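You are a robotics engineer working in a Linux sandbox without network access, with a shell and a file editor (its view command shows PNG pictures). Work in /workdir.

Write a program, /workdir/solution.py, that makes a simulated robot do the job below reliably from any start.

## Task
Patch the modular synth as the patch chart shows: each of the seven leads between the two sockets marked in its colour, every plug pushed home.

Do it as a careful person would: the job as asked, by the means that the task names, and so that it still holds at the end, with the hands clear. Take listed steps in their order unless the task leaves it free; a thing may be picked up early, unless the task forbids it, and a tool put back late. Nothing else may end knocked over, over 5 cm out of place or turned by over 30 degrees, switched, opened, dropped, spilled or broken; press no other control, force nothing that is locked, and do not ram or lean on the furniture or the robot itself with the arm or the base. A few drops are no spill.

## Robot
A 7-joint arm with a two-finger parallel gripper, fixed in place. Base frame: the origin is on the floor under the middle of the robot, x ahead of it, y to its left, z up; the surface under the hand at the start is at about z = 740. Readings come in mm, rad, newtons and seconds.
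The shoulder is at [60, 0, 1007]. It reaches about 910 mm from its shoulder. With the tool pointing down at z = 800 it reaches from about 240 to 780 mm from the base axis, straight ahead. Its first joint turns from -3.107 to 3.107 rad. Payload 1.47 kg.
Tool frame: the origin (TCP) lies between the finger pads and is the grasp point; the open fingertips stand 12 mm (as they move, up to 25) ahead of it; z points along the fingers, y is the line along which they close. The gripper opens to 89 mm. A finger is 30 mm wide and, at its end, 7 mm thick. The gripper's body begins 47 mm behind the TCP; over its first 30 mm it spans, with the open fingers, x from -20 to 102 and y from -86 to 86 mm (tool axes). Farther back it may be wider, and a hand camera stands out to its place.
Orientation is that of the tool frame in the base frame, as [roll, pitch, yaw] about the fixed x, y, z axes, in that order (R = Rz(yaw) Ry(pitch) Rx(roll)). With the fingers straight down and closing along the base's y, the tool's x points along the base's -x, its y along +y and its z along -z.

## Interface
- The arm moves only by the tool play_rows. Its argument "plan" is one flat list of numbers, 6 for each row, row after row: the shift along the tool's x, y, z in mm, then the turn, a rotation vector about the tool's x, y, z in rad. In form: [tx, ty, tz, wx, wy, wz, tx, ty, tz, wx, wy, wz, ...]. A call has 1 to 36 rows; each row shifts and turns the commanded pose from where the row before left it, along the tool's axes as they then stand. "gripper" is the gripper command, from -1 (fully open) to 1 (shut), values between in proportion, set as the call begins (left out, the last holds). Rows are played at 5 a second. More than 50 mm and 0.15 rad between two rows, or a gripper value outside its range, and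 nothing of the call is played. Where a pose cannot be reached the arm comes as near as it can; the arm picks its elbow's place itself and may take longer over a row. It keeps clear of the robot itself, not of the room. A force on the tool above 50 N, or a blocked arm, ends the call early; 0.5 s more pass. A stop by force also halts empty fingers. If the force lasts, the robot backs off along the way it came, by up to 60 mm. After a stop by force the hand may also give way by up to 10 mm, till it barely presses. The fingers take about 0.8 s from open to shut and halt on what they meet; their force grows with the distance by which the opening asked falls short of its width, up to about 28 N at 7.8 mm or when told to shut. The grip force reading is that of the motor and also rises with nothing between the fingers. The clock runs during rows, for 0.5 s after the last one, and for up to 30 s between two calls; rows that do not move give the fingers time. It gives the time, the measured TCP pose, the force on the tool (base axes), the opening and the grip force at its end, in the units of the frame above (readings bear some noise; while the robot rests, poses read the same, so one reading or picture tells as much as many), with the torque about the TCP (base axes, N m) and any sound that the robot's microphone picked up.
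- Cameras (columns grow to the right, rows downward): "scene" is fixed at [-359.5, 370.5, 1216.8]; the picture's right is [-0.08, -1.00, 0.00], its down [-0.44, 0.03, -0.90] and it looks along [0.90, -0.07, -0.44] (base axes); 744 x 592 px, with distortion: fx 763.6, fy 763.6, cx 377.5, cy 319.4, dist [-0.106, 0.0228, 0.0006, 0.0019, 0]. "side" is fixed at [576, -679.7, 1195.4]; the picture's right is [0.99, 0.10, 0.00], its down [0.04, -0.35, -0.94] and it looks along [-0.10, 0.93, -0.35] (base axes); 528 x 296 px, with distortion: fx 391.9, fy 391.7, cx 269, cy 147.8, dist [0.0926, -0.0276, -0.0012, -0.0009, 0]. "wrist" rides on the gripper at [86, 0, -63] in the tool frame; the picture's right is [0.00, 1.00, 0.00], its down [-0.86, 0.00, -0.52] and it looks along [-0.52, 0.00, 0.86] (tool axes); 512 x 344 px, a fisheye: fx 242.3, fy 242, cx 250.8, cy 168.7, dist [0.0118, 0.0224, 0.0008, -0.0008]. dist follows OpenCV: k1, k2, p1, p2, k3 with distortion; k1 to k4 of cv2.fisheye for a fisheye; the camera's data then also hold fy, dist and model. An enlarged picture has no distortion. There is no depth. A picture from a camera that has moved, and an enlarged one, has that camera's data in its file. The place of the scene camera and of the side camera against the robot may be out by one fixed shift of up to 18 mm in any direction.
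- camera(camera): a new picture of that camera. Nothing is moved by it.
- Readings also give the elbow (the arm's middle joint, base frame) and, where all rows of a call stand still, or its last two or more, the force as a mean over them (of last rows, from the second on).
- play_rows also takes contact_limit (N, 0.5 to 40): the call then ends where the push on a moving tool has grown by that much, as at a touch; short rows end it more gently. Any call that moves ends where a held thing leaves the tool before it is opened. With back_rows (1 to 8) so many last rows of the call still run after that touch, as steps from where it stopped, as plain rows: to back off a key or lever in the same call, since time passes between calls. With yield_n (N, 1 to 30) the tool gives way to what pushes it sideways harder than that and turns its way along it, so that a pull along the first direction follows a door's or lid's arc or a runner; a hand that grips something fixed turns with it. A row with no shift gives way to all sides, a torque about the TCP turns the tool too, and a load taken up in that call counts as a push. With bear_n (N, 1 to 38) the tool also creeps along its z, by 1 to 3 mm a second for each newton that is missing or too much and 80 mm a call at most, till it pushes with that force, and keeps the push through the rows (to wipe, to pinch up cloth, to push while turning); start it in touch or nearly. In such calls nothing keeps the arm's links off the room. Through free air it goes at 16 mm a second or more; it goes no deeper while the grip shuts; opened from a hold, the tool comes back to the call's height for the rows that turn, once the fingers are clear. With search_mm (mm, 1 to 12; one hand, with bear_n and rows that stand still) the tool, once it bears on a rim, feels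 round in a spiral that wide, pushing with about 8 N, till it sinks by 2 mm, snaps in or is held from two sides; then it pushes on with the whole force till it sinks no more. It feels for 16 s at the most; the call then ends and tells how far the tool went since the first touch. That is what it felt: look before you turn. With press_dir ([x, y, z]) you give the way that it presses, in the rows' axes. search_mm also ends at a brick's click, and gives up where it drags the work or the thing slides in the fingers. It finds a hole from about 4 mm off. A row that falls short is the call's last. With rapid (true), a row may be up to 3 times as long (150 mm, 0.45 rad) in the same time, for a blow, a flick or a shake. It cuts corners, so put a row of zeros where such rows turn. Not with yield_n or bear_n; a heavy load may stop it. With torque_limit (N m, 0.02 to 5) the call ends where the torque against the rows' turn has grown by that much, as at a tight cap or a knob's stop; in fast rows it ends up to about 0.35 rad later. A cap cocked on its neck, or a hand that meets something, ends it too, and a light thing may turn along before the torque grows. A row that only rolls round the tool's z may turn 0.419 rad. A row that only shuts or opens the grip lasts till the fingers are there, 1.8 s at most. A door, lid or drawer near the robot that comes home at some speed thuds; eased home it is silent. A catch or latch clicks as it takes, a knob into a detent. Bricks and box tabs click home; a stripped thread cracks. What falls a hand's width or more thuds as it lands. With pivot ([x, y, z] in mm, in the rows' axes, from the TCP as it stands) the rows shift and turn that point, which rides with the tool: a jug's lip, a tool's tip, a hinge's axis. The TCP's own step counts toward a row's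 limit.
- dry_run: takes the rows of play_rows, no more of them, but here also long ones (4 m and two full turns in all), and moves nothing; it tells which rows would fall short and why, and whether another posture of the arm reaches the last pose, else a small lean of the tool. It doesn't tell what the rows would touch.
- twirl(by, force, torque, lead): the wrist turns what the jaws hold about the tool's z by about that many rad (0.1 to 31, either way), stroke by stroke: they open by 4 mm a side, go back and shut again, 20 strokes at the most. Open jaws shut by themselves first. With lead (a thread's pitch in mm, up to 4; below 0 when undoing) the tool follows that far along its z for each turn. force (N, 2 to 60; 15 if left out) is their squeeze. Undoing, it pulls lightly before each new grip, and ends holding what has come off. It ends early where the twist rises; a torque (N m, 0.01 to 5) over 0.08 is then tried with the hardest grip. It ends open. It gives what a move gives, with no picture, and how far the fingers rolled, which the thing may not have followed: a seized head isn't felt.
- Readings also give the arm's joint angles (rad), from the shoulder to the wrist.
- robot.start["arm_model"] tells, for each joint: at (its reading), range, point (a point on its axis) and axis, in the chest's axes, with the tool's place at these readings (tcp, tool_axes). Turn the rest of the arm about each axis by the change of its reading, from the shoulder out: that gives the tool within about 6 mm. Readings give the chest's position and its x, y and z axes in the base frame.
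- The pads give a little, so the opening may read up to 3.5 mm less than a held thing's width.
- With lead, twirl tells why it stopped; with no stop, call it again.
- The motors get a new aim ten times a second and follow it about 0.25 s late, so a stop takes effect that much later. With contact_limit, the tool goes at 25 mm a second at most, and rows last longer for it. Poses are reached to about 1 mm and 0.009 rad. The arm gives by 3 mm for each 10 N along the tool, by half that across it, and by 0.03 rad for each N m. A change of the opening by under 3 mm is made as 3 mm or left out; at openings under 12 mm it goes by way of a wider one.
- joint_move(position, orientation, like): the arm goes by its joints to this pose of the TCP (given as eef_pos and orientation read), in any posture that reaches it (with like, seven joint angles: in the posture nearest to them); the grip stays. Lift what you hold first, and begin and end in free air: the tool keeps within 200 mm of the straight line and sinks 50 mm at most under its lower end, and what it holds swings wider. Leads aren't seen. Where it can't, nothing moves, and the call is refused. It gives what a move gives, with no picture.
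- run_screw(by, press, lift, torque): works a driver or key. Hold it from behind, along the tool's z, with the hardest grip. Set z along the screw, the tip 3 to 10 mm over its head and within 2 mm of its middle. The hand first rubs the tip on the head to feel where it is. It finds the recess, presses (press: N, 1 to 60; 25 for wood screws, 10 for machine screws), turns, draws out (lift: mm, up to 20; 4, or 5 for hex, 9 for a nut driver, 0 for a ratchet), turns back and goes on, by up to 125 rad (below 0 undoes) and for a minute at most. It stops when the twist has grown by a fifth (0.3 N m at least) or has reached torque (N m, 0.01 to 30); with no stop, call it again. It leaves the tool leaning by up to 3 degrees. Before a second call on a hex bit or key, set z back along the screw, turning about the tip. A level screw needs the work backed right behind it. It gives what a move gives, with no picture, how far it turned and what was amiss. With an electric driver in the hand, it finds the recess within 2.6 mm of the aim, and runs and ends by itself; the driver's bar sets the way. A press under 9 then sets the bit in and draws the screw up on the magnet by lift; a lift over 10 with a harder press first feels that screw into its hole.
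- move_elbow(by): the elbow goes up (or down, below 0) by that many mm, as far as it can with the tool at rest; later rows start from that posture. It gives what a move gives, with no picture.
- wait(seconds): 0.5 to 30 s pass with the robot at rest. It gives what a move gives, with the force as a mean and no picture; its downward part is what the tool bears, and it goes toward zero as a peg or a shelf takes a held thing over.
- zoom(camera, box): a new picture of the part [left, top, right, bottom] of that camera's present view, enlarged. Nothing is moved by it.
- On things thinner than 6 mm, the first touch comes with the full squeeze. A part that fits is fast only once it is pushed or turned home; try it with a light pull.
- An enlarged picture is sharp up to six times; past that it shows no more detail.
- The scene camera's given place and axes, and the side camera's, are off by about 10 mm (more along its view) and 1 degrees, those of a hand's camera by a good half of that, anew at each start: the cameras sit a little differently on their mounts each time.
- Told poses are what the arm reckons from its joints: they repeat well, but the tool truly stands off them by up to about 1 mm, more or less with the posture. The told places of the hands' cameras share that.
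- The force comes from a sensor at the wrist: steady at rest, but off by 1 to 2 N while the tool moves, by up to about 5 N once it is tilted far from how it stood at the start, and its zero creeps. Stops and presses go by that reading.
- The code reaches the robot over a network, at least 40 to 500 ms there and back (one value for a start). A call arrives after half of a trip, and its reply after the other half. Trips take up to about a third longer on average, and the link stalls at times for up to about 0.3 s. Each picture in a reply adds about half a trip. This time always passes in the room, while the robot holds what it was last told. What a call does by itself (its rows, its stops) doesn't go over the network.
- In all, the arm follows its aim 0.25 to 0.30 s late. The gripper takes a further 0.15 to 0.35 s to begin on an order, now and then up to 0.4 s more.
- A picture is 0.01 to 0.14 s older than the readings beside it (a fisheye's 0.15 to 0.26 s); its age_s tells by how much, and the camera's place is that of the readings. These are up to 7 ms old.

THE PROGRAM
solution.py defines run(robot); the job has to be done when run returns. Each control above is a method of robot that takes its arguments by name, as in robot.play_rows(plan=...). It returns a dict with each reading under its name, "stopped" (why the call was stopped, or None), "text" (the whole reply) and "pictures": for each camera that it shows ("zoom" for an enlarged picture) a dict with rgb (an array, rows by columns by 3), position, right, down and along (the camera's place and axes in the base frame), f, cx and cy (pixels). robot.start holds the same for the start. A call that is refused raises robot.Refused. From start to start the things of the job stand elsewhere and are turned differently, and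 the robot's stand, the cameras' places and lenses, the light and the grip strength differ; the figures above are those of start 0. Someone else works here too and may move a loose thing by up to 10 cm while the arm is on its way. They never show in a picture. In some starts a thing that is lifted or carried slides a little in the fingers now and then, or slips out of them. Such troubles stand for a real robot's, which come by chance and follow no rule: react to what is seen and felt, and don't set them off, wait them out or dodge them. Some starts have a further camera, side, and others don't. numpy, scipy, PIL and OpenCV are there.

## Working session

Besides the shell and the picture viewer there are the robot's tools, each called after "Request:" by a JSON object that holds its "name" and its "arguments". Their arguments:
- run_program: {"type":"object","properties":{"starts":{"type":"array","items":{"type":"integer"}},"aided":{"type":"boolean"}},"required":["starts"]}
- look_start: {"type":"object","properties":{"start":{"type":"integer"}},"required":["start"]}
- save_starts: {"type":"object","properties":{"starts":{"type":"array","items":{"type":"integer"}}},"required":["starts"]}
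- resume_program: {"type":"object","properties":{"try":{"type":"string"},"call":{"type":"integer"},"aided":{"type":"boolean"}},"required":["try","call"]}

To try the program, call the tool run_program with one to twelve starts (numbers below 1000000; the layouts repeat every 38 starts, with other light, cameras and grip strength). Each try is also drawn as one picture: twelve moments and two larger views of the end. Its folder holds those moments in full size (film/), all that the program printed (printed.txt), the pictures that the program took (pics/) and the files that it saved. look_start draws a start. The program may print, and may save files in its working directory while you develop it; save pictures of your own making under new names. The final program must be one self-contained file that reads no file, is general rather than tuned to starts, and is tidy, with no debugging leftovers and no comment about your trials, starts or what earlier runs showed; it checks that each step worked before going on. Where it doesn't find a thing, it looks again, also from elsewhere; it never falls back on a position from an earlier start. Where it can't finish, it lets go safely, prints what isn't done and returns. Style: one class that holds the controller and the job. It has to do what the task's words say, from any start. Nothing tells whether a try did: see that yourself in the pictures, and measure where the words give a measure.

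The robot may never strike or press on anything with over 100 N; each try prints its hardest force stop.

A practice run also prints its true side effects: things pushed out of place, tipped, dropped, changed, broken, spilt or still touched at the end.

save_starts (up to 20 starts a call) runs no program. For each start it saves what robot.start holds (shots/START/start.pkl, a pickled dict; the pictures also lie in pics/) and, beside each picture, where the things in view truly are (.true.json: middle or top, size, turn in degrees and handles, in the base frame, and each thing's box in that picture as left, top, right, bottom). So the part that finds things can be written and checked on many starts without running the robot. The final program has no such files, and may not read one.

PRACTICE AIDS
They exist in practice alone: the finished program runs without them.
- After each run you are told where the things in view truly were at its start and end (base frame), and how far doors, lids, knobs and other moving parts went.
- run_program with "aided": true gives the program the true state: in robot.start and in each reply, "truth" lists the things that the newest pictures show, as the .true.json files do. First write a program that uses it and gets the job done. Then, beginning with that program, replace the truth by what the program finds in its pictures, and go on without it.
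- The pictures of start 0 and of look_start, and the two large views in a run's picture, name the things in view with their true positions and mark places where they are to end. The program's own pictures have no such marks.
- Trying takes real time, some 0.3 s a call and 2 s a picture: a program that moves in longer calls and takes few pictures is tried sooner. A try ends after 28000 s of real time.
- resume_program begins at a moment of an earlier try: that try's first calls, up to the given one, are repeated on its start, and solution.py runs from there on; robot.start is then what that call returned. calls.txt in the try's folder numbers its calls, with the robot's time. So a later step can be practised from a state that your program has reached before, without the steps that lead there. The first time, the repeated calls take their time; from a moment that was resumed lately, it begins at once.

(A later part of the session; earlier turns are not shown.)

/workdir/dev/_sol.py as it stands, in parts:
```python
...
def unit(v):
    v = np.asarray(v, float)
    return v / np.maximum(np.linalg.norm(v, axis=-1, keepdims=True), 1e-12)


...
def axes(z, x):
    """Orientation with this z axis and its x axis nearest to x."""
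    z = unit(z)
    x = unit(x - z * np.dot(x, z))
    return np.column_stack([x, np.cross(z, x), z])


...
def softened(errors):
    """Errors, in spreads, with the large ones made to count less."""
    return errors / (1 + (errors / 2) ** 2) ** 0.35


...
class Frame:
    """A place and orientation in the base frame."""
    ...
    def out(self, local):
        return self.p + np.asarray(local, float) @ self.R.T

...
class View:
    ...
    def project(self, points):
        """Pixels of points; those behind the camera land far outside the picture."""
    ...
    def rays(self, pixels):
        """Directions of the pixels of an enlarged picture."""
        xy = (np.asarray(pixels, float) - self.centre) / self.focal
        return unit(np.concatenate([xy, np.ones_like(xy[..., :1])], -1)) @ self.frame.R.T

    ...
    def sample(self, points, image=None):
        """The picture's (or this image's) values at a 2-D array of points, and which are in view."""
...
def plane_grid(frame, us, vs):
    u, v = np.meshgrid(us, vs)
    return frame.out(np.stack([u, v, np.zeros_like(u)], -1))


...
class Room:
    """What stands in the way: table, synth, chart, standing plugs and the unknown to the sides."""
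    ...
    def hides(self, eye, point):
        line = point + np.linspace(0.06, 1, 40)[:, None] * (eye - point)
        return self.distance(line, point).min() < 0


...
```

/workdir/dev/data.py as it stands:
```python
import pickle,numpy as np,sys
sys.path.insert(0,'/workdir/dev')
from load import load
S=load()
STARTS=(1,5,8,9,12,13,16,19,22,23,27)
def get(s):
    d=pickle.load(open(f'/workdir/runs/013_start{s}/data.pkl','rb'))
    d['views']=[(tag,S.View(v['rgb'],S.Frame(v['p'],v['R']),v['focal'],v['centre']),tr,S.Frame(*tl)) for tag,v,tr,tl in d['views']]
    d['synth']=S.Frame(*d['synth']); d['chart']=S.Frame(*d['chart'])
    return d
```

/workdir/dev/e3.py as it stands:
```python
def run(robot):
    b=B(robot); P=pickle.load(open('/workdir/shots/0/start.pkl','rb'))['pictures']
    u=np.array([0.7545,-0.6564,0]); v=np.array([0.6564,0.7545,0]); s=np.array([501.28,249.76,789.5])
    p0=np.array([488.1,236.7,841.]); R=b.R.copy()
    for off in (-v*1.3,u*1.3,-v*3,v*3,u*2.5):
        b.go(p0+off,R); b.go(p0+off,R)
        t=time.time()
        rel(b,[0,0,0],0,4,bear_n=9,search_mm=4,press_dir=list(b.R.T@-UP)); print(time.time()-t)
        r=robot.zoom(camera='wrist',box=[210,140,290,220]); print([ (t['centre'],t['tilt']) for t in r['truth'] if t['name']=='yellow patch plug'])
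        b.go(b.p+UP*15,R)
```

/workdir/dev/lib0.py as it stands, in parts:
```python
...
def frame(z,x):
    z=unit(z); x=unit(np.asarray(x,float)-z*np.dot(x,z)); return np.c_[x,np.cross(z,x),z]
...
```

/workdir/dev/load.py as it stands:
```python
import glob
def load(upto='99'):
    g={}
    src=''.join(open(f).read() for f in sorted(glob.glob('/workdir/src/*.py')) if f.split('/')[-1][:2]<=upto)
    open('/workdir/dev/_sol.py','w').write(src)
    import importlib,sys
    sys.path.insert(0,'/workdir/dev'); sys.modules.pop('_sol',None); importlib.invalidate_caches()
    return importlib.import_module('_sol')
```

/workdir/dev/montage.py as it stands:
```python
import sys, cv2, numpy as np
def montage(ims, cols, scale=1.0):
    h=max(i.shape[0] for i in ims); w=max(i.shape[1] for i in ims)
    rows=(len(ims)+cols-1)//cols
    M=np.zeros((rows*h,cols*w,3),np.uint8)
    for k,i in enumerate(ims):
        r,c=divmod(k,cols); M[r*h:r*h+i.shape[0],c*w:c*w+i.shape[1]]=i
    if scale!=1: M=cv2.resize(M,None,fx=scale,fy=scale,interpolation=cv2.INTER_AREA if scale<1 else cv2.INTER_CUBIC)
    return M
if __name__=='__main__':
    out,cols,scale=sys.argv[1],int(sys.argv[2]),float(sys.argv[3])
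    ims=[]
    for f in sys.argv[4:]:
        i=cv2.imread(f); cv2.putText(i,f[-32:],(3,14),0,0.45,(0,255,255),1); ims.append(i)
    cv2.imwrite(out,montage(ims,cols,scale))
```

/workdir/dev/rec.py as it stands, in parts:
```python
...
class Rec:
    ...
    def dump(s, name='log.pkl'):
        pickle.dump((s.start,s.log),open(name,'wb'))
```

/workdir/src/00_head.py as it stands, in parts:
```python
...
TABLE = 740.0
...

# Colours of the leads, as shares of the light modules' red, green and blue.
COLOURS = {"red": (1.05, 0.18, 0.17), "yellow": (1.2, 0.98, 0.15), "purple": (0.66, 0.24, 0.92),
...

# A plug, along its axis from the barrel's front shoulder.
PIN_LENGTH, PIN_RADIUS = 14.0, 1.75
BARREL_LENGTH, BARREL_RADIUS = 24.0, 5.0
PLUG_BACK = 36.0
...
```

View /workdir/dev/out/chroma.png

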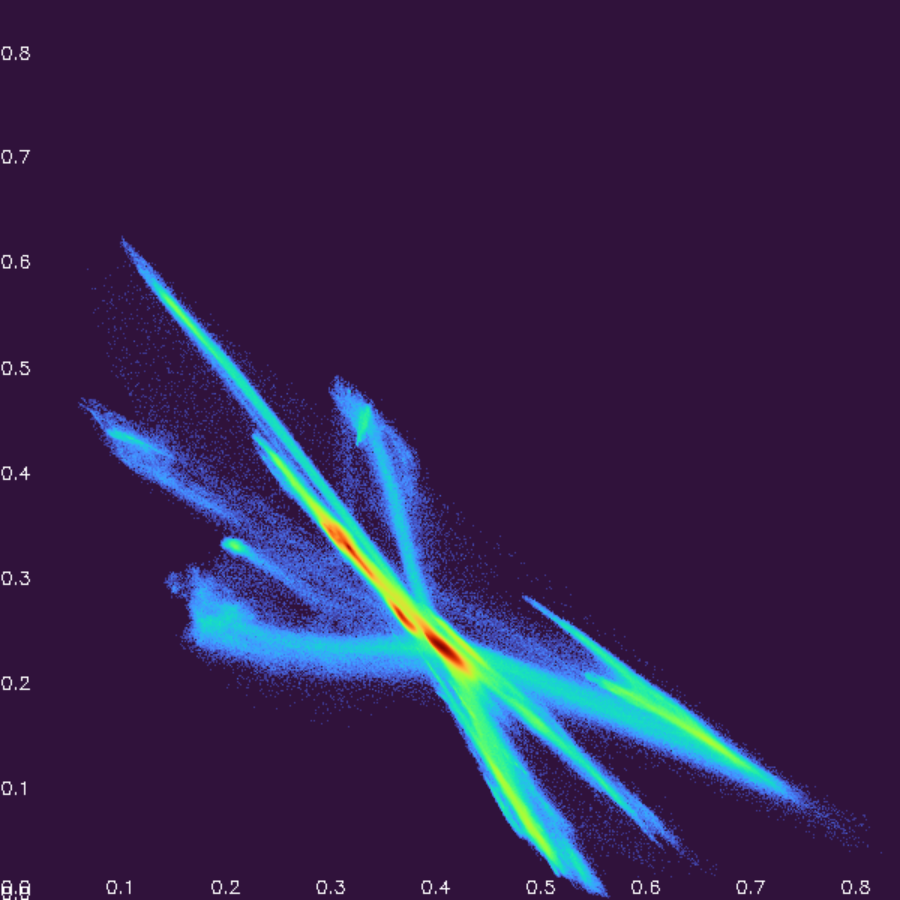

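```bash
cd /workdir; python3 - <<'E'
import re
s=open('src/00_head.py').read()
a=s.index('# Colours of the leads'); b=s.index('# A plug, along')
s=s[:a]+'''# Colours of the leads and of what lies behind them, as shares of the light modules' colour.
COLOURS = {"red": (0.9, 0.24, 0.22), "yellow": (1.1, 0.93, 0.22), "purple": (0.63, 0.35, 0.85),
           "blue": (0.25, 0.42, 0.88), "green": (0.27, 0.69, 0.36), "orange": (1.12, 0.6, 0.22),
           "white": (1.15, 1.14, 1.12)}
WOOD, CHEEK, BLACK = (0.88, 0.72, 0.5), (0.5, 0.31, 0.19), (0.2, 0.2, 0.21)

'''+s[b:]
open('src/00_head.py','w').write(s)
E
cat > src/30_plugs.py <<'E'


# ---------------------------------------------------------------- seeing plugs

@dataclass
class Plug:
    """The middle of a barrel's front shoulder, and the way its pin points."""
    p: np.ndarray
    a: np.ndarray

    def behind(self, length):
        return self.p - np.multiply.outer(length, self.a)

    @property
    def middle(self):
        return self.behind(BARREL_LENGTH / 2)

    @property
    def tip(self):
        return self.behind(-PIN_LENGTH)

    def out_of(self, frame):
        return Plug(frame.out(self.p), frame.R @ self.a)

    def into(self, frame):
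        return Plug(frame.into(self.p), self.a @ frame.R)


def tint(rgb):
    """Shares of red and blue in a colour, and, counting less, its brightness."""
    rgb = np.asarray(rgb, np.float32)
    total = rgb.sum(-1)
    return np.stack([rgb[..., 0] / total, rgb[..., 2] / total, 0.09 * np.log(total)], -1)


def likeness(view, grey, colour):
    """For each pixel, 1 if it has a lead's colour, and 0 if another explains it better."""
    seen = tint((cv2.GaussianBlur(view.rgb.astype(np.float32), (0, 0), 0.7) + 2) / grey)
    own = tint(COLOURS[colour])
    rivals = tint([rgb for name, rgb in COLOURS.items() if name != colour] + [WOOD, CHEEK, BLACK])
    near = np.linalg.norm(seen - own, axis=-1)
    lead = np.min([(np.linalg.norm(seen - rival, axis=-1) - near) / np.linalg.norm(rival - own)
                   for rival in rivals], 0)
    return np.clip(0.5 + lead, 0, 1).astype(np.float32)


def probes():
    """Places along and across a plug, with weights: positive where it has its colour."""
    groups = ((0.6, (2, 7, 12, 17, 22), (-3.3, 0, 3.3)), (0.4, (27, 31, 35, 41), (0,)),
              (-0.35, (2, 9, 16, 23), (-7.5, 7.5)), (-0.25, (33, 40), (-5.5, 5.5)),
              (-0.4, (-4.5, -9), (-3.3, 3.3)))
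    return np.array([(s, w, weight / len(along) / len(across))
                     for weight, along, across in groups for s in along for w in across]).T


def plug_scores(view, like, places, ways):
    """How much the view looks like a plug (up to 1) with its shoulder at each place."""
    along, across, weights = probes()
    side = unit(np.cross(ways, places - view.frame.p))
    points = places[:, None] - along[:, None] * ways[:, None] + across[:, None] * side[:, None]
    values, valid = view.sample(points, like)
    return np.where(valid, values, 0.4) @ weights


def thick_spots(view, like, count):
    """Pixels at which the colour lies as thick as on a barrel."""
    middle = view.rays(np.array(like.shape[::-1]) / 2)
    scale = view.focal[0] * max(-middle[2], 0.3) / (view.frame.p[2] - TABLE)
    spots = cv2.GaussianBlur(like, (0, 0), 3.5 * scale) - 0.8 * cv2.GaussianBlur(like, (0, 0), 10 * scale)
    rows, columns = np.nonzero((spots == ndimage.maximum_filter(spots, int(14 * scale) | 1)) & (spots > 0.22))
    return np.column_stack([columns, rows])[np.argsort(-spots[rows, columns])[:count]]


def way_of(bearing, pitch):
    return np.stack([np.cos(bearing) * np.cos(pitch), np.sin(bearing) * np.cos(pitch), np.sin(pitch)], -1)


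def guess_plugs(views, likes, heights, pitches, count=10):
    """Plugs seen in the first view, as (score in all views, plug), best first.

    Their barrels' middles are sought at these heights, and their pins at these pitches.
    """
    grid = np.stack(np.meshgrid(heights, np.radians(np.arange(0, 360, 15)), pitches, [-5, 0, 5], [0]), -1)
    spread = np.array([3.0 * (len(heights) > 1), 0.12, 0.15 * (len(pitches) > 1), 2.5, 1.5])
    random, eye, found = np.random.default_rng(0), views[0].frame.p, []
    for ray in views[0].rays(thick_spots(views[0], likes[0], count)):
        trials = grid.reshape(-1, 5)
        for shrink in (1, 0.7, 0.4, 0.25, 0):
            height, bearing, pitch, ahead, aside = trials.T
            ways = way_of(bearing, pitch)
            places = (eye + np.outer((height - eye[2]) / min(ray[2], -0.1), ray)
                      + (BARREL_LENGTH / 2 + ahead[:, None]) * ways
                      + aside[:, None] * way_of(bearing + np.pi / 2, 0 * pitch))
            scores = np.mean([plug_scores(view, like, places, ways) for view, like in zip(views, likes)], 0)
            best = np.argsort(-scores)[:5]
            trials = np.repeat(trials[best], 60, 0) + random.normal(size=(300, 5)) * spread * shrink
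        found.append((scores[best[0]], Plug(places[best[0]], ways[best[0]])))
    kept = []
    for score, plug in sorted(found, key=lambda pair: -pair[0]):
        if all(np.linalg.norm(plug.middle - other.middle) > 9 for _, other in kept):
            kept.append((score, plug))
    return kept


def outline(plug, eye):
    """Points on a plug's outline as seen from the eye, and points just outside of them."""
    sight = unit(plug.p - eye)
    side = unit(np.cross(plug.a, sight))
    along = np.r_[np.linspace(1.5, 22, 10), np.linspace(26, 34.5, 4)]
    radii = np.interp(along, [BARREL_LENGTH, BARREL_LENGTH + 0.1, PLUG_BACK], [BARREL_RADIUS, 4.2, 2.8])
    points = [plug.behind(along) + np.outer(radii, sign * side) for sign in (1, -1)]
    normals = [np.tile(sign * side, (len(along), 1)) for sign in (1, -1)]
    facing = plug.a @ sight
    bulge = np.cross(plug.a, side) * np.sign(facing)
    angles = np.radians([-58, -49, -40, -31, 31, 40, 49, 58])
    points.append(plug.p + RIM_RADIUS * (np.outer(np.cos(angles), bulge) + np.outer(np.sin(angles), side)))
    normals.append(unit(np.outer(np.cos(angles), np.cross(sight, side))
                        + np.outer(np.sin(angles), side) * abs(facing)))
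    points = np.vstack(points)
    return points, points + np.vstack(normals)


def edge_offsets(view, like, plug, reach):
    """How far outside its outline's points a plug's edge is seen (mm), and where one is seen."""
    points, outside = outline(plug, view.frame.p)
    pixel = np.linalg.norm(plug.p - view.frame.p) / view.focal[0]
    step = pixel / 2
    gap = int(max(5, 0.5 / step))
    offsets = np.arange(-int(reach / step) - gap, int(reach / step) + gap + 1) * step
    lines = points[:, None] + offsets[:, None] * (outside - points)[:, None]
    rgb, valid = view.sample(lines, cv2.GaussianBlur(view.rgb.astype(np.float32), (0, 0), 1.0))
    own = view.sample(lines, like)[0]
    slope = np.linalg.norm(np.gradient(rgb, axis=1), axis=-1)[:, gap:-gap]
    strength = slope * own[:, :-2 * gap] * (1 - 0.7 * own[:, 2 * gap:])
    offsets = offsets[gap:-gap]
    peak = offsets[(strength / (1 + (offsets / reach) ** 2)).argmax(1)]
    weights = slope ** 3 * (np.abs(offsets - peak[:, None]) < 2.2 * pixel) + 1e-9
    return weights @ offsets / weights.sum(1), valid.all(1) & (strength.max(1) > 0.4)


def fit_plug(views, likes, plug, prior=None, reaches=(3.0, 1.5, 0.9)):
    """The plug whose outline fits the views, and the share of its outline that is seen to fit.

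    `prior` gives further errors of a plug, in spreads, from what else is known of it.
    """
    guess, shifts = plug, np.zeros((len(views), 3))
    tilt = axes(plug.a, np.cross(plug.a, views[0].frame.p - plug.p))

    def plug_of(x):
        a = unit(tilt @ [0.1 * x[3], 0.1 * x[4], 1.0])
        return Plug(guess.middle + 3 * x[:3] + a * BARREL_LENGTH / 2, a)

    def in_views(x):
        plug = plug_of(x)
        shifts = np.vstack([np.zeros(3), 0.7 * x[5:].reshape(-1, 3)])
        return [Plug(plug.p + shift, plug.a) for shift in shifts]

    def misfits(x, edges):
        parts = []
        for view, plug, (pixels, normals, seen) in zip(views, in_views(x), edges):
            at = view.project(outline(plug, view.frame.p)[0])
            parts.append((((at - pixels) * normals).sum(1))[seen])
        return np.concatenate(parts)

    x = np.zeros(2 + 3 * len(views))
    for reach in reaches:
        edges = []
        for view, like, plug in zip(views, likes, in_views(x)):
            offsets, seen = edge_offsets(view, like, plug, reach)
            at, outside = (view.project(points) for points in outline(plug, view.frame.p))
            scale = np.linalg.norm(outside - at, axis=1, keepdims=True) + 1e-9
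            spread = np.hypot(0.35, scale * 0.06 * reach)
            edges.append((at + offsets[:, None] * (outside - at), (outside - at) / scale / spread, seen))
        x = optimize.least_squares(
            lambda x: np.r_[softened(misfits(x, edges)), x * np.where(np.arange(len(x)) < 5, 0.4, 1.0),
                            prior(plug_of(x)) if prior else []], x, max_nfev=12).x
    return plug_of(x), (np.abs(misfits(x, edges)) < 2.5).sum() / sum(len(edge[2]) for edge in edges)


def lying_on(level):
    """The prior of a plug that lies on a level surface."""
    return lambda plug: [(plug.middle[2] - level - BARREL_RADIUS) / 0.1, plug.a[2] / 0.02]
E
sed -i 's/^BARREL_LENGTH, BARREL_RADIUS = 24.0, 5.0/BARREL_LENGTH, BARREL_RADIUS, RIM_RADIUS = 24.0, 5.0, 4.6/' src/00_head.py
cat > dev/t_pl.py <<'E'
from data import *
import cv2,time
from montage import montage
np.set_printoptions(precision=2,suppress=True,linewidth=200)
def draw(im,v,pl,col=(0,255,255),txt=''):
    pts=v.project(S.outline(pl,v.frame.p)[0])
    for q in pts: cv2.circle(im,tuple(np.round(q*8).astype(int)),6,col,-1,cv2.LINE_AA,3)
    t=v.project(pl.tip); cv2.circle(im,tuple(np.round(t*8).astype(int)),14,(255,0,255),1,cv2.LINE_AA,3)
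    if txt: cv2.putText(im,txt,tuple(np.round(t).astype(int)+5),0,0.4,(0,0,0),1,cv2.LINE_AA)
if __name__=='__main__':
  ims=[];rows=[]
  for s in STARTS:
    d=get(s); g=d['grey']
    for k,(tag,v,tr,tl) in enumerate(d['views']):
        if tag.startswith('close'): continue
        im=np.ascontiguousarray(v.rgb[...,::-1]); t0=time.time()
        for c in S.COLOURS:
            like=S.likeness(v,g,c)
            for sc,pl in S.guess_plugs([v],[like],[745.],[0.]):
                if sc<0.4: continue
                f,q=S.fit_plug([v],[like],pl,S.lying_on(740))
                ts=[np.array(t['centre']) for t in tr if t['name']==c+' patch plug']
                e=min([(t-f.behind(11)) for t in ts],key=np.linalg.norm) if ts else np.full(3,np.nan)
                rows.append((s,k,tag,c,sc,q,e@f.a,np.cross(f.a,e)[2],d['synth'].into(f.p)))
                draw(im,v,f,txt=f'{c[0]}{sc:.2f}/{q:.2f}')
        cv2.putText(im,f'{s} {k}',(3,14),0,0.5,(255,255,255)); ims.append(im)
    print(s,time.time()-t0)
  pickle.dump((rows,ims),open('out/pl.pkl','wb'))
  cv2.imwrite('out/pl.png',montage(ims[15:20]+ims[45:48],4,0.95))
E
cd dev; time python3 t_pl.py
```

```text
1 2.526907205581665
5 2.742497682571411
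8 2.631012439727783
9 2.296635150909424
12 2.355966806411743
13 2.729612112045288
16 2.3901898860931396
19 2.5097432136535645
22 2.9131789207458496
23 2.3901607990264893
27 2.492293357849121
real	2m10.401s
user	2m7.483s
sys	0m2.114s
```

View /workdir/dev/out/pl.png

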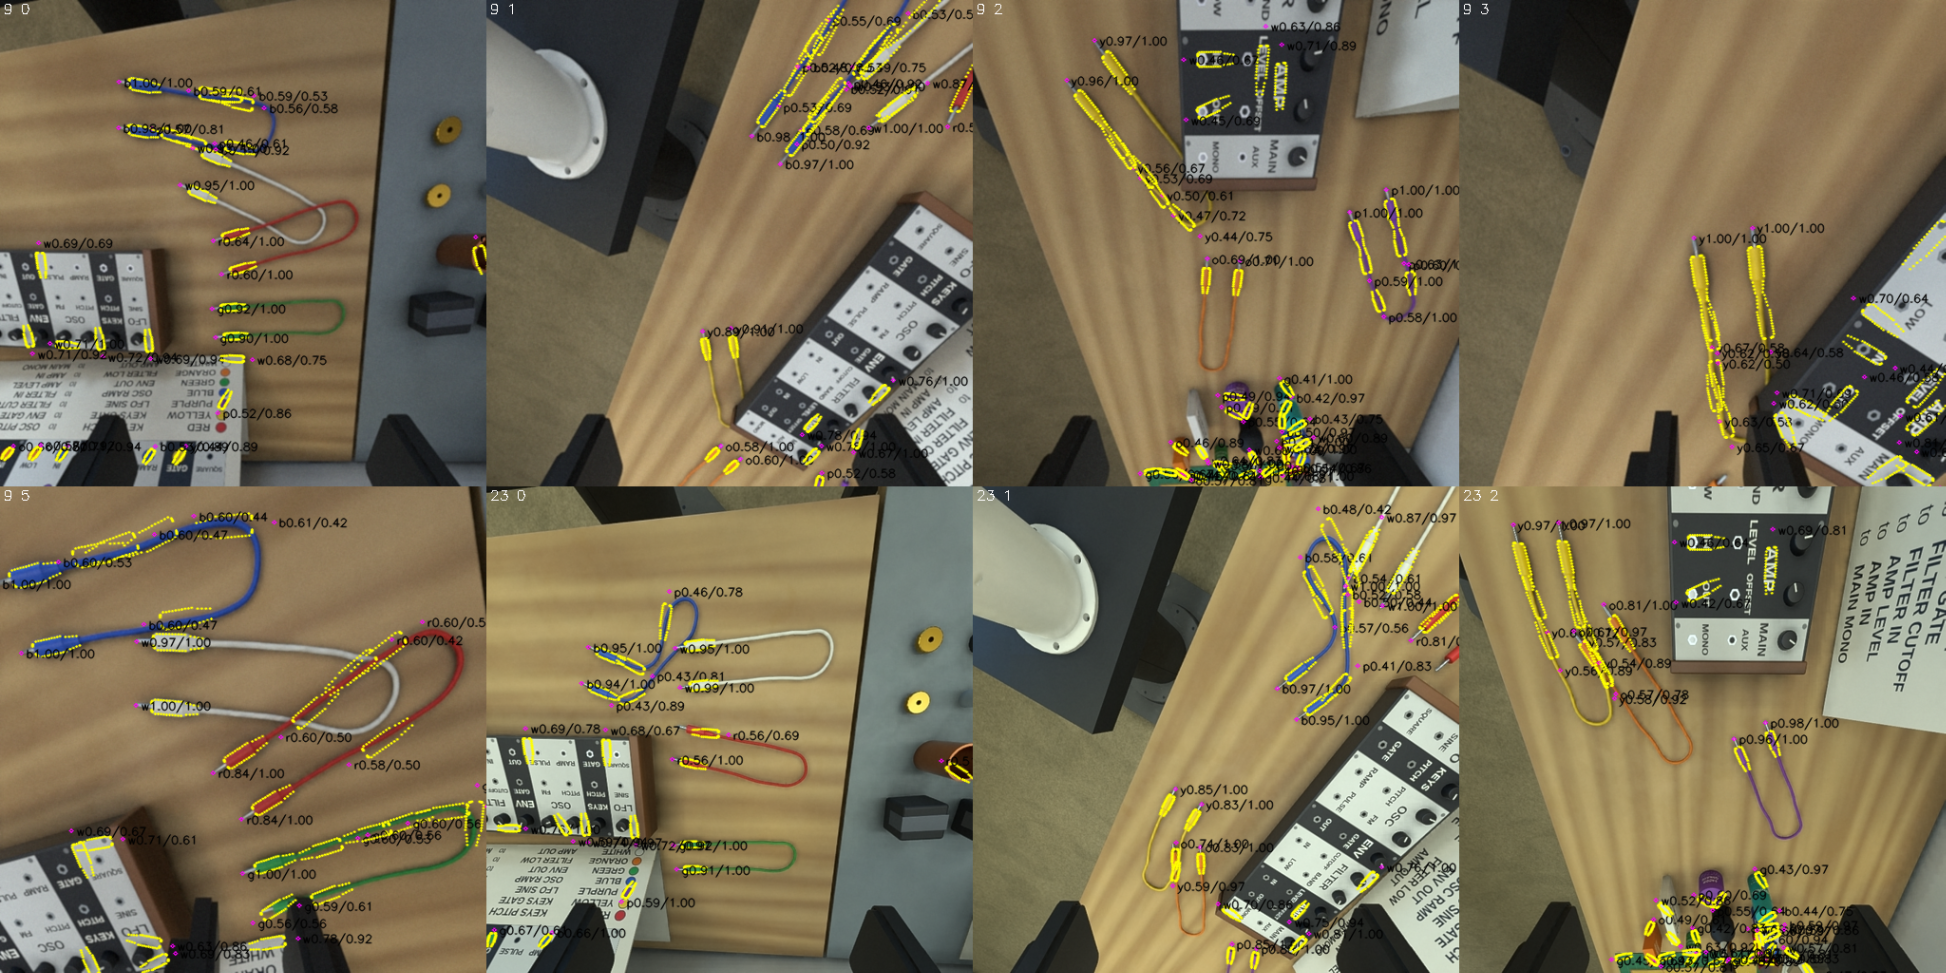

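```bash
cd /workdir; python3 - <<'E'
s=open('src/30_plugs.py').read()
a=s.index('def likeness'); b=s.index('def thick_spots')
s=s[:a]+'''def likeness(view, grey, colour):
    """For each pixel, 1 if it has a lead's colour, and 0 if another explains it better."""
    seen = tint((cv2.GaussianBlur(view.rgb.astype(np.float32), (0, 0), 0.7) + 2) / grey) - tint(WOOD)
    square = np.einsum("ijk,ijk->ij", seen, seen)

    def blend(rgb):
        """The share of this colour in a blend with the wood, and the distance from such blends."""
        way = tint(rgb) - tint(WOOD)
        share = seen @ way / (way @ way)
        nearest = np.clip(share, 0.55, 1.25)
        return share, np.sqrt(np.abs(square + (way @ way) * nearest * (nearest - 2 * share)))

    share, distance = blend(COLOURS[colour])
    rivals = [rgb for name, rgb in COLOURS.items() if name != colour] + [CHEEK, BLACK]
    margin = np.min([blend(rgb)[1] for rgb in rivals], 0) - distance
    return (np.clip(0.5 + 2.5 * (share - 0.48), 0, 1) * np.clip(0.6 + margin / 0.03, 0, 1)).astype(np.float32)


def plug_scores(view, like, places, ways):
    """How much the view looks like a plug (up to 1) with its shoulder at each place."""
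    side = unit(np.cross(ways, places - view.frame.p))
    score = 1.0
    for coloured, weight, along, across in (
            (True, 0.7, (2, 7, 12, 17, 22), (-3.2,)), (True, 0.7, (2, 7, 12, 17, 22), (3.2,)),
            (True, 0.6, (27, 31, 35, 40), (0,)), (False, 0.8, (2, 9, 16, 23), (-7.5, 7.5)),
            (False, 0.6, (33, 40), (-5, 5)), (False, 0.8, (-3.5, -8), (-3.2, 3.2))):
        s, w = (ticks.reshape(-1, 1) for ticks in np.meshgrid(along, across))
        values, valid = view.sample(places[:, None] - s * ways[:, None] + w * side[:, None], like)
        score = score * (1 - weight * np.where(valid, 1 - values if coloured else values, 0.5).mean(1))
    return score


'''+s[b:]
s=s.replace("            scores = np.mean([plug_scores(view, like, places, ways) for view, like in zip(views, likes)], 0)\n",
"            scores = np.prod([plug_scores(view, like, places, ways) for view, like in zip(views, likes)], 0)\n")
s=s.replace("found.append((scores[best[0]], Plug","found.append((scores[best[0]] ** (1 / len(views)), Plug")
open('src/30_plugs.py','w').write(s)
s=open('dev/t_pl.py').read()
s=s.replace("if sc<0.4: continue","""if sc<0.36: continue
                room=S.Room(d['synth'],d['chart'],np.array([60,0,1007.])); loc=d['synth'].into(pl.p)
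                if abs(loc[0])>430 or room.hides(v.frame.p,pl.middle) or room.distance(pl.middle[None],pl.middle)[0]<0: continue""")
open('dev/t_pl.py','w').write(s)
E
cd dev; time python3 t_pl.py; python3 - <<'E'
import pickle,numpy as np
rows,_=pickle.load(open('/workdir/dev/out/pl.pkl','rb'))
for tag in ('survey','mid'):
  for c in ('red','yellow','purple','blue','green','orange','white'):
    r=[x for x in rows if x[2].startswith(tag) and x[3]==c]
    ok=[x for x in r if abs(x[6])<6 and abs(x[7])<6]; bad=[x for x in r if not(abs(x[6])<6 and abs(x[7])<6)]
    if ok: print(tag,c,len(ok),'score min/med',np.round(np.percentile([x[4] for x in ok],[0,10,50]),2),'q',np.round(np.percentile([x[5] for x in ok],[0,10,50]),2),'along',np.round([np.mean([x[6] for x in ok]),np.std([x[6] for x in ok])],2),'lat',np.round(np.std([x[7] for x in ok]),2))
    print('    other',c,len(bad),sorted([round(x[4],2) for x in bad])[-60:] if c in('orange','white') else [(x[0],x[1],round(x[4],2),round(x[5],2)) for x in bad])
E
```

```text
1 0.9361579418182373
5 0.7286241054534912
8 0.8805749416351318
9 0.8260254859924316
12 0.7412204742431641
13 0.8761260509490967
16 0.7627534866333008
19 0.9530563354492188
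22 0.9286034107208252
23 1.0036847591400146
27 0.9120995998382568
survey red 28 score min/med [0.55 0.8  0.91] q [0.58 0.92 1.  ] along [-0.05  1.05] lat 1.41
    other red 2 [(1, 1, np.float32(0.43), np.float64(0.64)), (27, 1, np.float32(0.54), np.float64(0.75))]
survey yellow 48 score min/med [0.39 0.74 0.91] q [0.47 1.   1.  ] along [1.74 2.05] lat 1.32
    other yellow 14 [(5, 2, np.float32(0.51), np.float64(0.92)), (5, 2, np.float32(0.5), np.float64(0.94)), (5, 2, np.float32(0.37), np.float64(0.78)), (9, 2, np.float32(0.69), np.float64(1.0)), (12, 0, np.float32(0.61), np.float64(1.0)), (12, 0, np.float32(0.52), np.float64(0.92)), (12, 2, np.float32(0.54), np.float64(0.92)), (12, 2, np.float32(0.51), np.float64(0.86)), (16, 0, np.float32(0.73), np.float64(0.81)), (19, 2, np.float32(0.57), np.float64(0.89)), (19, 2, np.float32(0.57), np.float64(0.89)), (22, 1, np.float32(0.39), np.float64(1.0)), (22, 2, np.float32(0.36), np.float64(1.0)), (27, 1, np.float32(0.38), np.float64(0.86))]
survey purple 41 score min/med [0.4  0.79 1.  ] q [0.58 1.   1.  ] along [1.59 2.09] lat 1.22
    other purple 5 [(5, 0, np.float32(0.69), np.float64(0.94)), (5, 1, np.float32(0.45), np.float64(1.0)), (12, 1, np.float32(0.91), np.float64(0.94)), (22, 0, np.float32(0.58), np.float64(1.0)), (27, 1, np.float32(0.6), np.float64(0.89))]
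survey blue 45 score min/med [0.97 0.99 1.  ] q [1. 1. 1.] along [-0.15  1.23] lat 1.06
    other blue 6 [(13, 2, np.float32(0.79), np.float64(0.69)), (16, 0, np.float32(0.64), np.float64(1.0)), (16, 1, np.float32(0.65), np.float64(1.0)), (27, 0, np.float32(0.45), np.float64(0.97)), (27, 0, np.float32(0.37), np.float64(0.86)), (27, 0, np.float32(0.37), np.float64(0.64))]
survey green 22 score min/med [0.81 0.91 0.97] q [1. 1. 1.] along [-0.24  1.18] lat 1.03
    other green 1 [(1, 1, np.float32(0.38), np.float64(0.53))]
    other orange 44 [np.float32(0.38), np.float32(0.44), np.float32(0.59), np.float32(0.66), np.float32(0.68), np.float32(0.71), np.float32(0.72), np.float32(0.76), np.float32(0.78), np.float32(0.8), np.float32(0.82), np.float32(0.83), np.float32(0.84), np.float32(0.85), np.float32(0.86), np.float32(0.89), np.float32(0.89), np.float32(0.9), np.float32(0.9), np.float32(0.9), np.float32(0.91), np.float32(0.92), np.float32(0.93), np.float32(0.93), np.float32(0.93), np.float32(0.94), np.float32(0.94), np.float32(0.96), np.float32(0.96), np.float32(0.96), np.float32(0.96), np.float32(0.97), np.float32(0.98), np.float32(0.98), np.float32(0.99), np.float32(0.99), np.float32(0.99), np.float32(0.99), np.float32(0.99), np.float32(1.0), np.float32(1.0), np.float32(1.0), np.float32(1.0), np.float32(1.0)]
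    other white 45 [np.float32(0.42), np.float32(0.44), np.float32(0.58), np.float32(0.69), np.float32(0.69), np.float32(0.72), np.float32(0.74), np.float32(0.75), np.float32(0.78), np.float32(0.79), np.float32(0.92), np.float32(0.94), np.float32(0.96), np.float32(0.96), np.float32(0.97), np.float32(0.97), np.float32(0.98), np.float32(0.98), np.float32(0.99), np.float32(0.99), np.float32(1.0), np.float32(1.0), np.float32(1.0), np.float32(1.0), np.float32(1.0), np.float32(1.0), np.float32(1.0), np.float32(1.0), np.float32(1.0), np.float32(1.0), np.float32(1.0), np.float32(1.0), np.float32(1.0), np.float32(1.0), np.float32(1.0), np.float32(1.0), np.float32(1.0), np.float32(1.0), np.float32(1.0), np.float32(1.0), np.float32(1.0), np.float32(1.0), np.float32(1.0), np.float32(1.0), np.float32(1.0)]
mid red 22 score min/med [0.93 0.96 1.  ] q [1. 1. 1.] along [-0.31  0.82] lat 1.01
    other red 1 [(23, 5, np.float32(0.37), np.float64(0.56))]
mid yellow 22 score min/med [0.9  0.95 1.  ] q [1. 1. 1.] along [0.82 0.78] lat 0.9
    other yellow 5 [(1, 3, np.float32(0.37), np.float64(0.5)), (8, 3, np.float32(0.37), np.float64(0.64)), (12, 3, np.float32(0.38), np.float64(0.75)), (27, 3, np.float32(0.38), np.float64(0.5)), (27, 3, np.float32(0.38), np.float64(0.47))]
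mid purple 1 score min/med [0.39 0.39 0.39] q [0.39 0.39 0.39] along [3.95 0.  ] lat 0.0
    other purple 0 []
mid blue 18 score min/med [0.45 0.78 1.  ] q [0.5  0.85 1.  ] along [-0.73  0.85] lat 1.02
    other blue 1 [(19, 5, np.float32(0.62), np.float64(0.58))]
mid green 19 score min/med [0.38 0.89 1.  ] q [0.64 0.95 1.  ] along [-0.27  1.19] lat 1.19
    other green 4 [(1, 5, np.float32(0.38), np.float64(0.61)), (19, 5, np.float32(0.37), np.float64(0.53)), (23, 5, np.float32(0.62), np.float64(0.97)), (23, 5, np.float32(0.47), np.float64(0.94))]
    other orange 15 [np.float32(0.38), np.float32(0.38), np.float32(0.41), np.float32(0.49), np.float32(0.69), np.float32(0.72), np.float32(0.85), np.float32(0.85), np.float32(0.94), np.float32(1.0), np.float32(1.0), np.float32(1.0), np.float32(1.0), np.float32(1.0), np.float32(1.0)]
    other white 23 [np.float32(0.48), np.float32(1.0), np.float32(1.0), np.float32(1.0), np.float32(1.0), np.float32(1.0), np.float32(1.0), np.float32(1.0), np.float32(1.0), np.float32(1.0), np.float32(1.0), np.float32(1.0), np.float32(1.0), np.float32(1.0), np.float32(1.0), np.float32(1.0), np.float32(1.0), np.float32(1.0), np.float32(1.0), np.float32(1.0), np.float32(1.0), np.float32(1.0), np.float32(1.0)]
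real	0m46.381s
user	0m45.008s
sys	0m1.389s
```

```bash
cd /workdir/dev; cat > t_pl2.py <<'E'
from t_pl import *
ims=[];R=[]
for s in STARTS:
    d=get(s); g=d['grey']
    for k,(tag,v,tr,tl) in enumerate(d['views']):
        if not tag.startswith('close'): continue
        c=tag.split()[1]
        im=np.ascontiguousarray(v.rgb[...,::-1])
        like=S.likeness(v,g,c)
        gs=S.guess_plugs([v],[like],[745.],[0.])
        sc,pl=min([x for x in gs if x[0]>.5],key=lambda x:np.linalg.norm(v.project(x[1].middle)-256))
        f,q=S.fit_plug([v],[like],pl,S.lying_on(740),reaches=(3,1.5,.8,.5))
        off,seen=S.edge_offsets(v,like,f,0.8)
        f2,q2=S.fit_plug([v],[like],f,None,reaches=(1.5,.8,.5,.5))
        ts=[np.array(t['centre']) for t in tr if t['name']==c+' patch plug']
        e=min([(t-f.behind(11)) for t in ts],key=np.linalg.norm)
        facing=f.a@S.unit(f.p-v.frame.p)
        print(s,c,f'sc {sc:.2f} q {q:.2f} facing {facing:.2f} err along {e@f.a:.1f} lat {np.cross(f.a,e)[2]:.1f} | free: z {f2.middle[2]:.2f} pitch {np.degrees(f2.a[2]):.1f} q {q2:.2f}')
        R.append((facing,off))
        draw(im,v,f); ims.append(im)
for sg in (1,-1):
    o=np.array([x[1] for x in R if x[0]*sg>0]); m=np.median(o,0)
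    print(sg,'side',(m[:14]+m[14:28])/2,'rim',m[28:], 'sd',o.std(0).mean())
cv2.imwrite('out/pl2.png',montage([cv2.resize(i[106:406,106:406],None,fx=1.5,fy=1.5) for i in ims[:4]],4))
E
python3 t_pl2.py
```

```text
1 yellow sc 1.00 q 0.39 facing -0.51 err along -0.2 lat -0.5 | free: z 757.87 pitch 3.6 q 0.78
1 red sc 1.00 q 0.44 facing 0.59 err along -0.9 lat 1.6 | free: z 756.34 pitch 4.6 q 0.72
5 yellow sc 1.00 q 0.39 facing -0.50 err along 0.6 lat -0.6 | free: z 757.89 pitch 3.9 q 0.78
5 red sc 1.00 q 0.56 facing 0.60 err along -0.9 lat 1.1 | free: z 756.87 pitch 5.5 q 0.72
8 yellow sc 1.00 q 0.39 facing -0.52 err along 1.0 lat -1.2 | free: z 759.32 pitch 3.7 q 0.78
8 red sc 1.00 q 0.56 facing 0.62 err along -2.1 lat 0.7 | free: z 758.29 pitch 4.4 q 0.72
9 yellow sc 1.00 q 0.36 facing -0.51 err along 0.1 lat 0.7 | free: z 758.60 pitch 4.3 q 0.83
9 red sc 1.00 q 0.50 facing -0.31 err along 0.5 lat 0.3 | free: z 757.00 pitch 1.7 q 0.78
12 yellow sc 1.00 q 0.39 facing -0.53 err along -0.1 lat -0.4 | free: z 759.22 pitch 4.2 q 0.78
12 red sc 1.00 q 0.39 facing 0.62 err along -1.0 lat -0.5 | free: z 757.60 pitch 5.8 q 0.72
13 yellow sc 1.00 q 0.44 facing -0.48 err along -0.8 lat 1.3 | free: z 758.55 pitch 4.2 q 0.78
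13 red sc 1.00 q 0.39 facing 0.58 err along 0.2 lat -0.6 | free: z 758.08 pitch 3.8 q 0.72
16 yellow sc 1.00 q 0.47 facing -0.47 err along 0.8 lat 0.2 | free: z 758.51 pitch 4.9 q 0.78
16 red sc 1.00 q 0.58 facing 0.57 err along -0.5 lat -0.9 | free: z 756.97 pitch 4.0 q 0.69
19 yellow sc 1.00 q 0.39 facing -0.50 err along 0.8 lat 0.9 | free: z 759.32 pitch 3.4 q 0.78
19 red sc 1.00 q 0.39 facing 0.60 err along -2.2 lat -0.5 | free: z 758.82 pitch 3.9 q 0.72
22 yellow sc 1.00 q 0.44 facing -0.52 err along 0.2 lat 0.6 | free: z 759.56 pitch 2.7 q 0.78
22 red sc 1.00 q 0.39 facing 0.60 err along 0.3 lat -1.0 | free: z 758.11 pitch 4.6 q 0.72
23 yellow sc 1.00 q 0.47 facing -0.52 err along 1.0 lat -0.0 | free: z 757.59 pitch 4.2 q 0.78
23 red sc 1.00 q 0.61 facing 0.61 err along -0.9 lat 0.6 | free: z 755.88 pitch 7.0 q 0.72
27 yellow sc 1.00 q 0.39 facing -0.50 err along 1.1 lat 1.0 | free: z 758.40 pitch 3.8 q 0.78
27 red sc 1.00 q 0.42 facing 0.59 err along -1.0 lat -0.5 | free: z 757.26 pitch 4.6 q 0.72
1 side [0.43 0.44 0.46 0.48 0.49 0.49 0.49 0.49 0.49 0.49 0.53 0.09 0.07 0.07] rim [ 0.1   0.02 -0.01 -0.06 -0.04 -0.01  0.05  0.13] sd 0.04918298801715408
-1 side [0.54 0.54 0.54 0.53 0.53 0.53 0.54 0.54 0.53 0.53 0.68 0.1  0.09 0.07] rim [ 0.02 -0.01 -0.02 -0.03 -0.04 -0.    0.01  0.05] sd 0.12283801236503462
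```

View /workdir/dev/out/pl2.png

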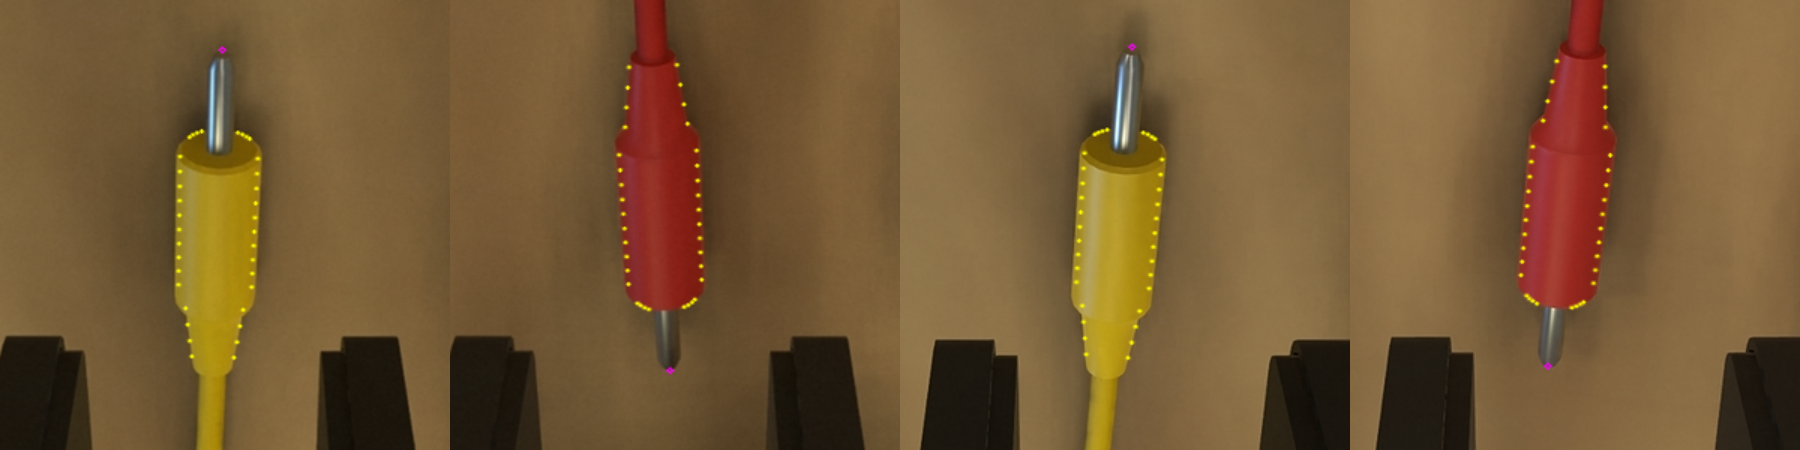

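```bash
cd /workdir; sed -i 's/^BARREL_LENGTH, BARREL_RADIUS, RIM_RADIUS = .*/BARREL_LENGTH, BARREL_RADIUS, RIM_RADIUS = 24.0, 5.5, 4.8/' src/00_head.py; cd dev; cat > t_pl3.py <<'E'
from t_pl import *
acc={1:[],-1:[]}
for s in STARTS:
    d=get(s); g=d['grey']
    for k,(tag,v,tr,tl) in enumerate(d['views']):
        if not tag.startswith('close'): continue
        c=tag.split()[1]
        like=S.likeness(v,g,c)
        gs=S.guess_plugs([v],[like],[745.],[0.])
        sc,pl=min([x for x in gs if x[0]>.5],key=lambda x:np.linalg.norm(v.project(x[1].middle)-256))
        f,q=S.fit_plug([v],[like],pl,S.lying_on(740),reaches=(3,1.5,.8,.5))
        side=S.unit(np.cross(f.a,f.p-v.frame.p))
        fr=S.Frame(f.p,np.column_stack([-f.a,side,np.cross(-f.a,side)]))
        p=v.sample(S.plane_grid(fr,np.arange(-18,44,1/25),np.arange(-8,8,1/25)))[0]/g*170
        facing=f.a@S.unit(f.p-v.frame.p)
        if abs(facing)>.4: acc[int(np.sign(facing))].append(p)
ims=[]
for sg in (1,-1):
    im=np.clip(np.mean(acc[sg],0)*1.2,0,255).astype(np.uint8)[...,::-1].copy()
    for x in range(-18,44,2): cv2.line(im,((x+18)*25,0),((x+18)*25,400),(255,255,255) if x%10==0 else (120,120,120),1); cv2.putText(im,str(x),((x+18)*25+2,12),0,.4,(255,255,255))
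    for y in (-5.5,-4,-3,-2,0,2,3,4,5.5): cv2.line(im,(0,int((y+8)*25)),(1550,int((y+8)*25)),(120,120,120),1)
    ims.append(im)
cv2.imwrite('out/pl3.png',np.vstack(ims))
E
python3 t_pl3.py; python3 t_pl2.py | tail -14
```

```text
13 yellow sc 1.00 q 0.94 facing -0.49 err along -0.9 lat 1.1 | free: z 745.53 pitch 2.1 q 0.94
13 red sc 1.00 q 0.94 facing 0.58 err along 0.7 lat -0.6 | free: z 745.84 pitch 0.5 q 0.94
16 yellow sc 1.00 q 0.94 facing -0.48 err along 0.6 lat 0.4 | free: z 746.24 pitch 3.0 q 0.94
16 red sc 1.00 q 0.92 facing 0.57 err along -0.1 lat -0.8 | free: z 745.52 pitch -6.4 q 0.94
19 yellow sc 1.00 q 0.94 facing -0.50 err along 0.6 lat 0.9 | free: z 746.52 pitch 0.7 q 0.94
19 red sc 1.00 q 0.94 facing 0.60 err along -1.7 lat -0.5 | free: z 747.16 pitch -5.0 q 0.94
22 yellow sc 1.00 q 0.94 facing -0.52 err along -0.2 lat 1.0 | free: z 746.59 pitch 3.8 q 0.94
22 red sc 1.00 q 0.94 facing 0.61 err along 0.8 lat -1.0 | free: z 746.56 pitch -3.9 q 0.94
23 yellow sc 1.00 q 0.94 facing -0.52 err along 0.7 lat -0.4 | free: z 745.77 pitch 3.1 q 0.94
23 red sc 1.00 q 0.97 facing 0.61 err along -0.5 lat 0.6 | free: z 744.56 pitch 5.3 q 1.00
27 yellow sc 1.00 q 0.94 facing -0.51 err along 1.0 lat 1.0 | free: z 746.21 pitch 2.5 q 1.00
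27 red sc 1.00 q 0.94 facing 0.60 err along -0.5 lat -0.5 | free: z 745.51 pitch -2.5 q 0.86
1 side [-0.04 -0.04 -0.02  0.    0.01  0.01  0.    0.    0.01 -0.    0.43  0.05  0.04  0.04] rim [ 0.1   0.   -0.02 -0.04 -0.04 -0.02  0.03  0.1 ] sd 0.037803718254523326
-1 side [0.06 0.03 0.03 0.03 0.02 0.03 0.03 0.03 0.02 0.02 0.68 0.07 0.06 0.05] rim [ 0.03  0.   -0.01 -0.01 -0.02 -0.01 -0.01  0.01] sd 0.029229732658383873
```

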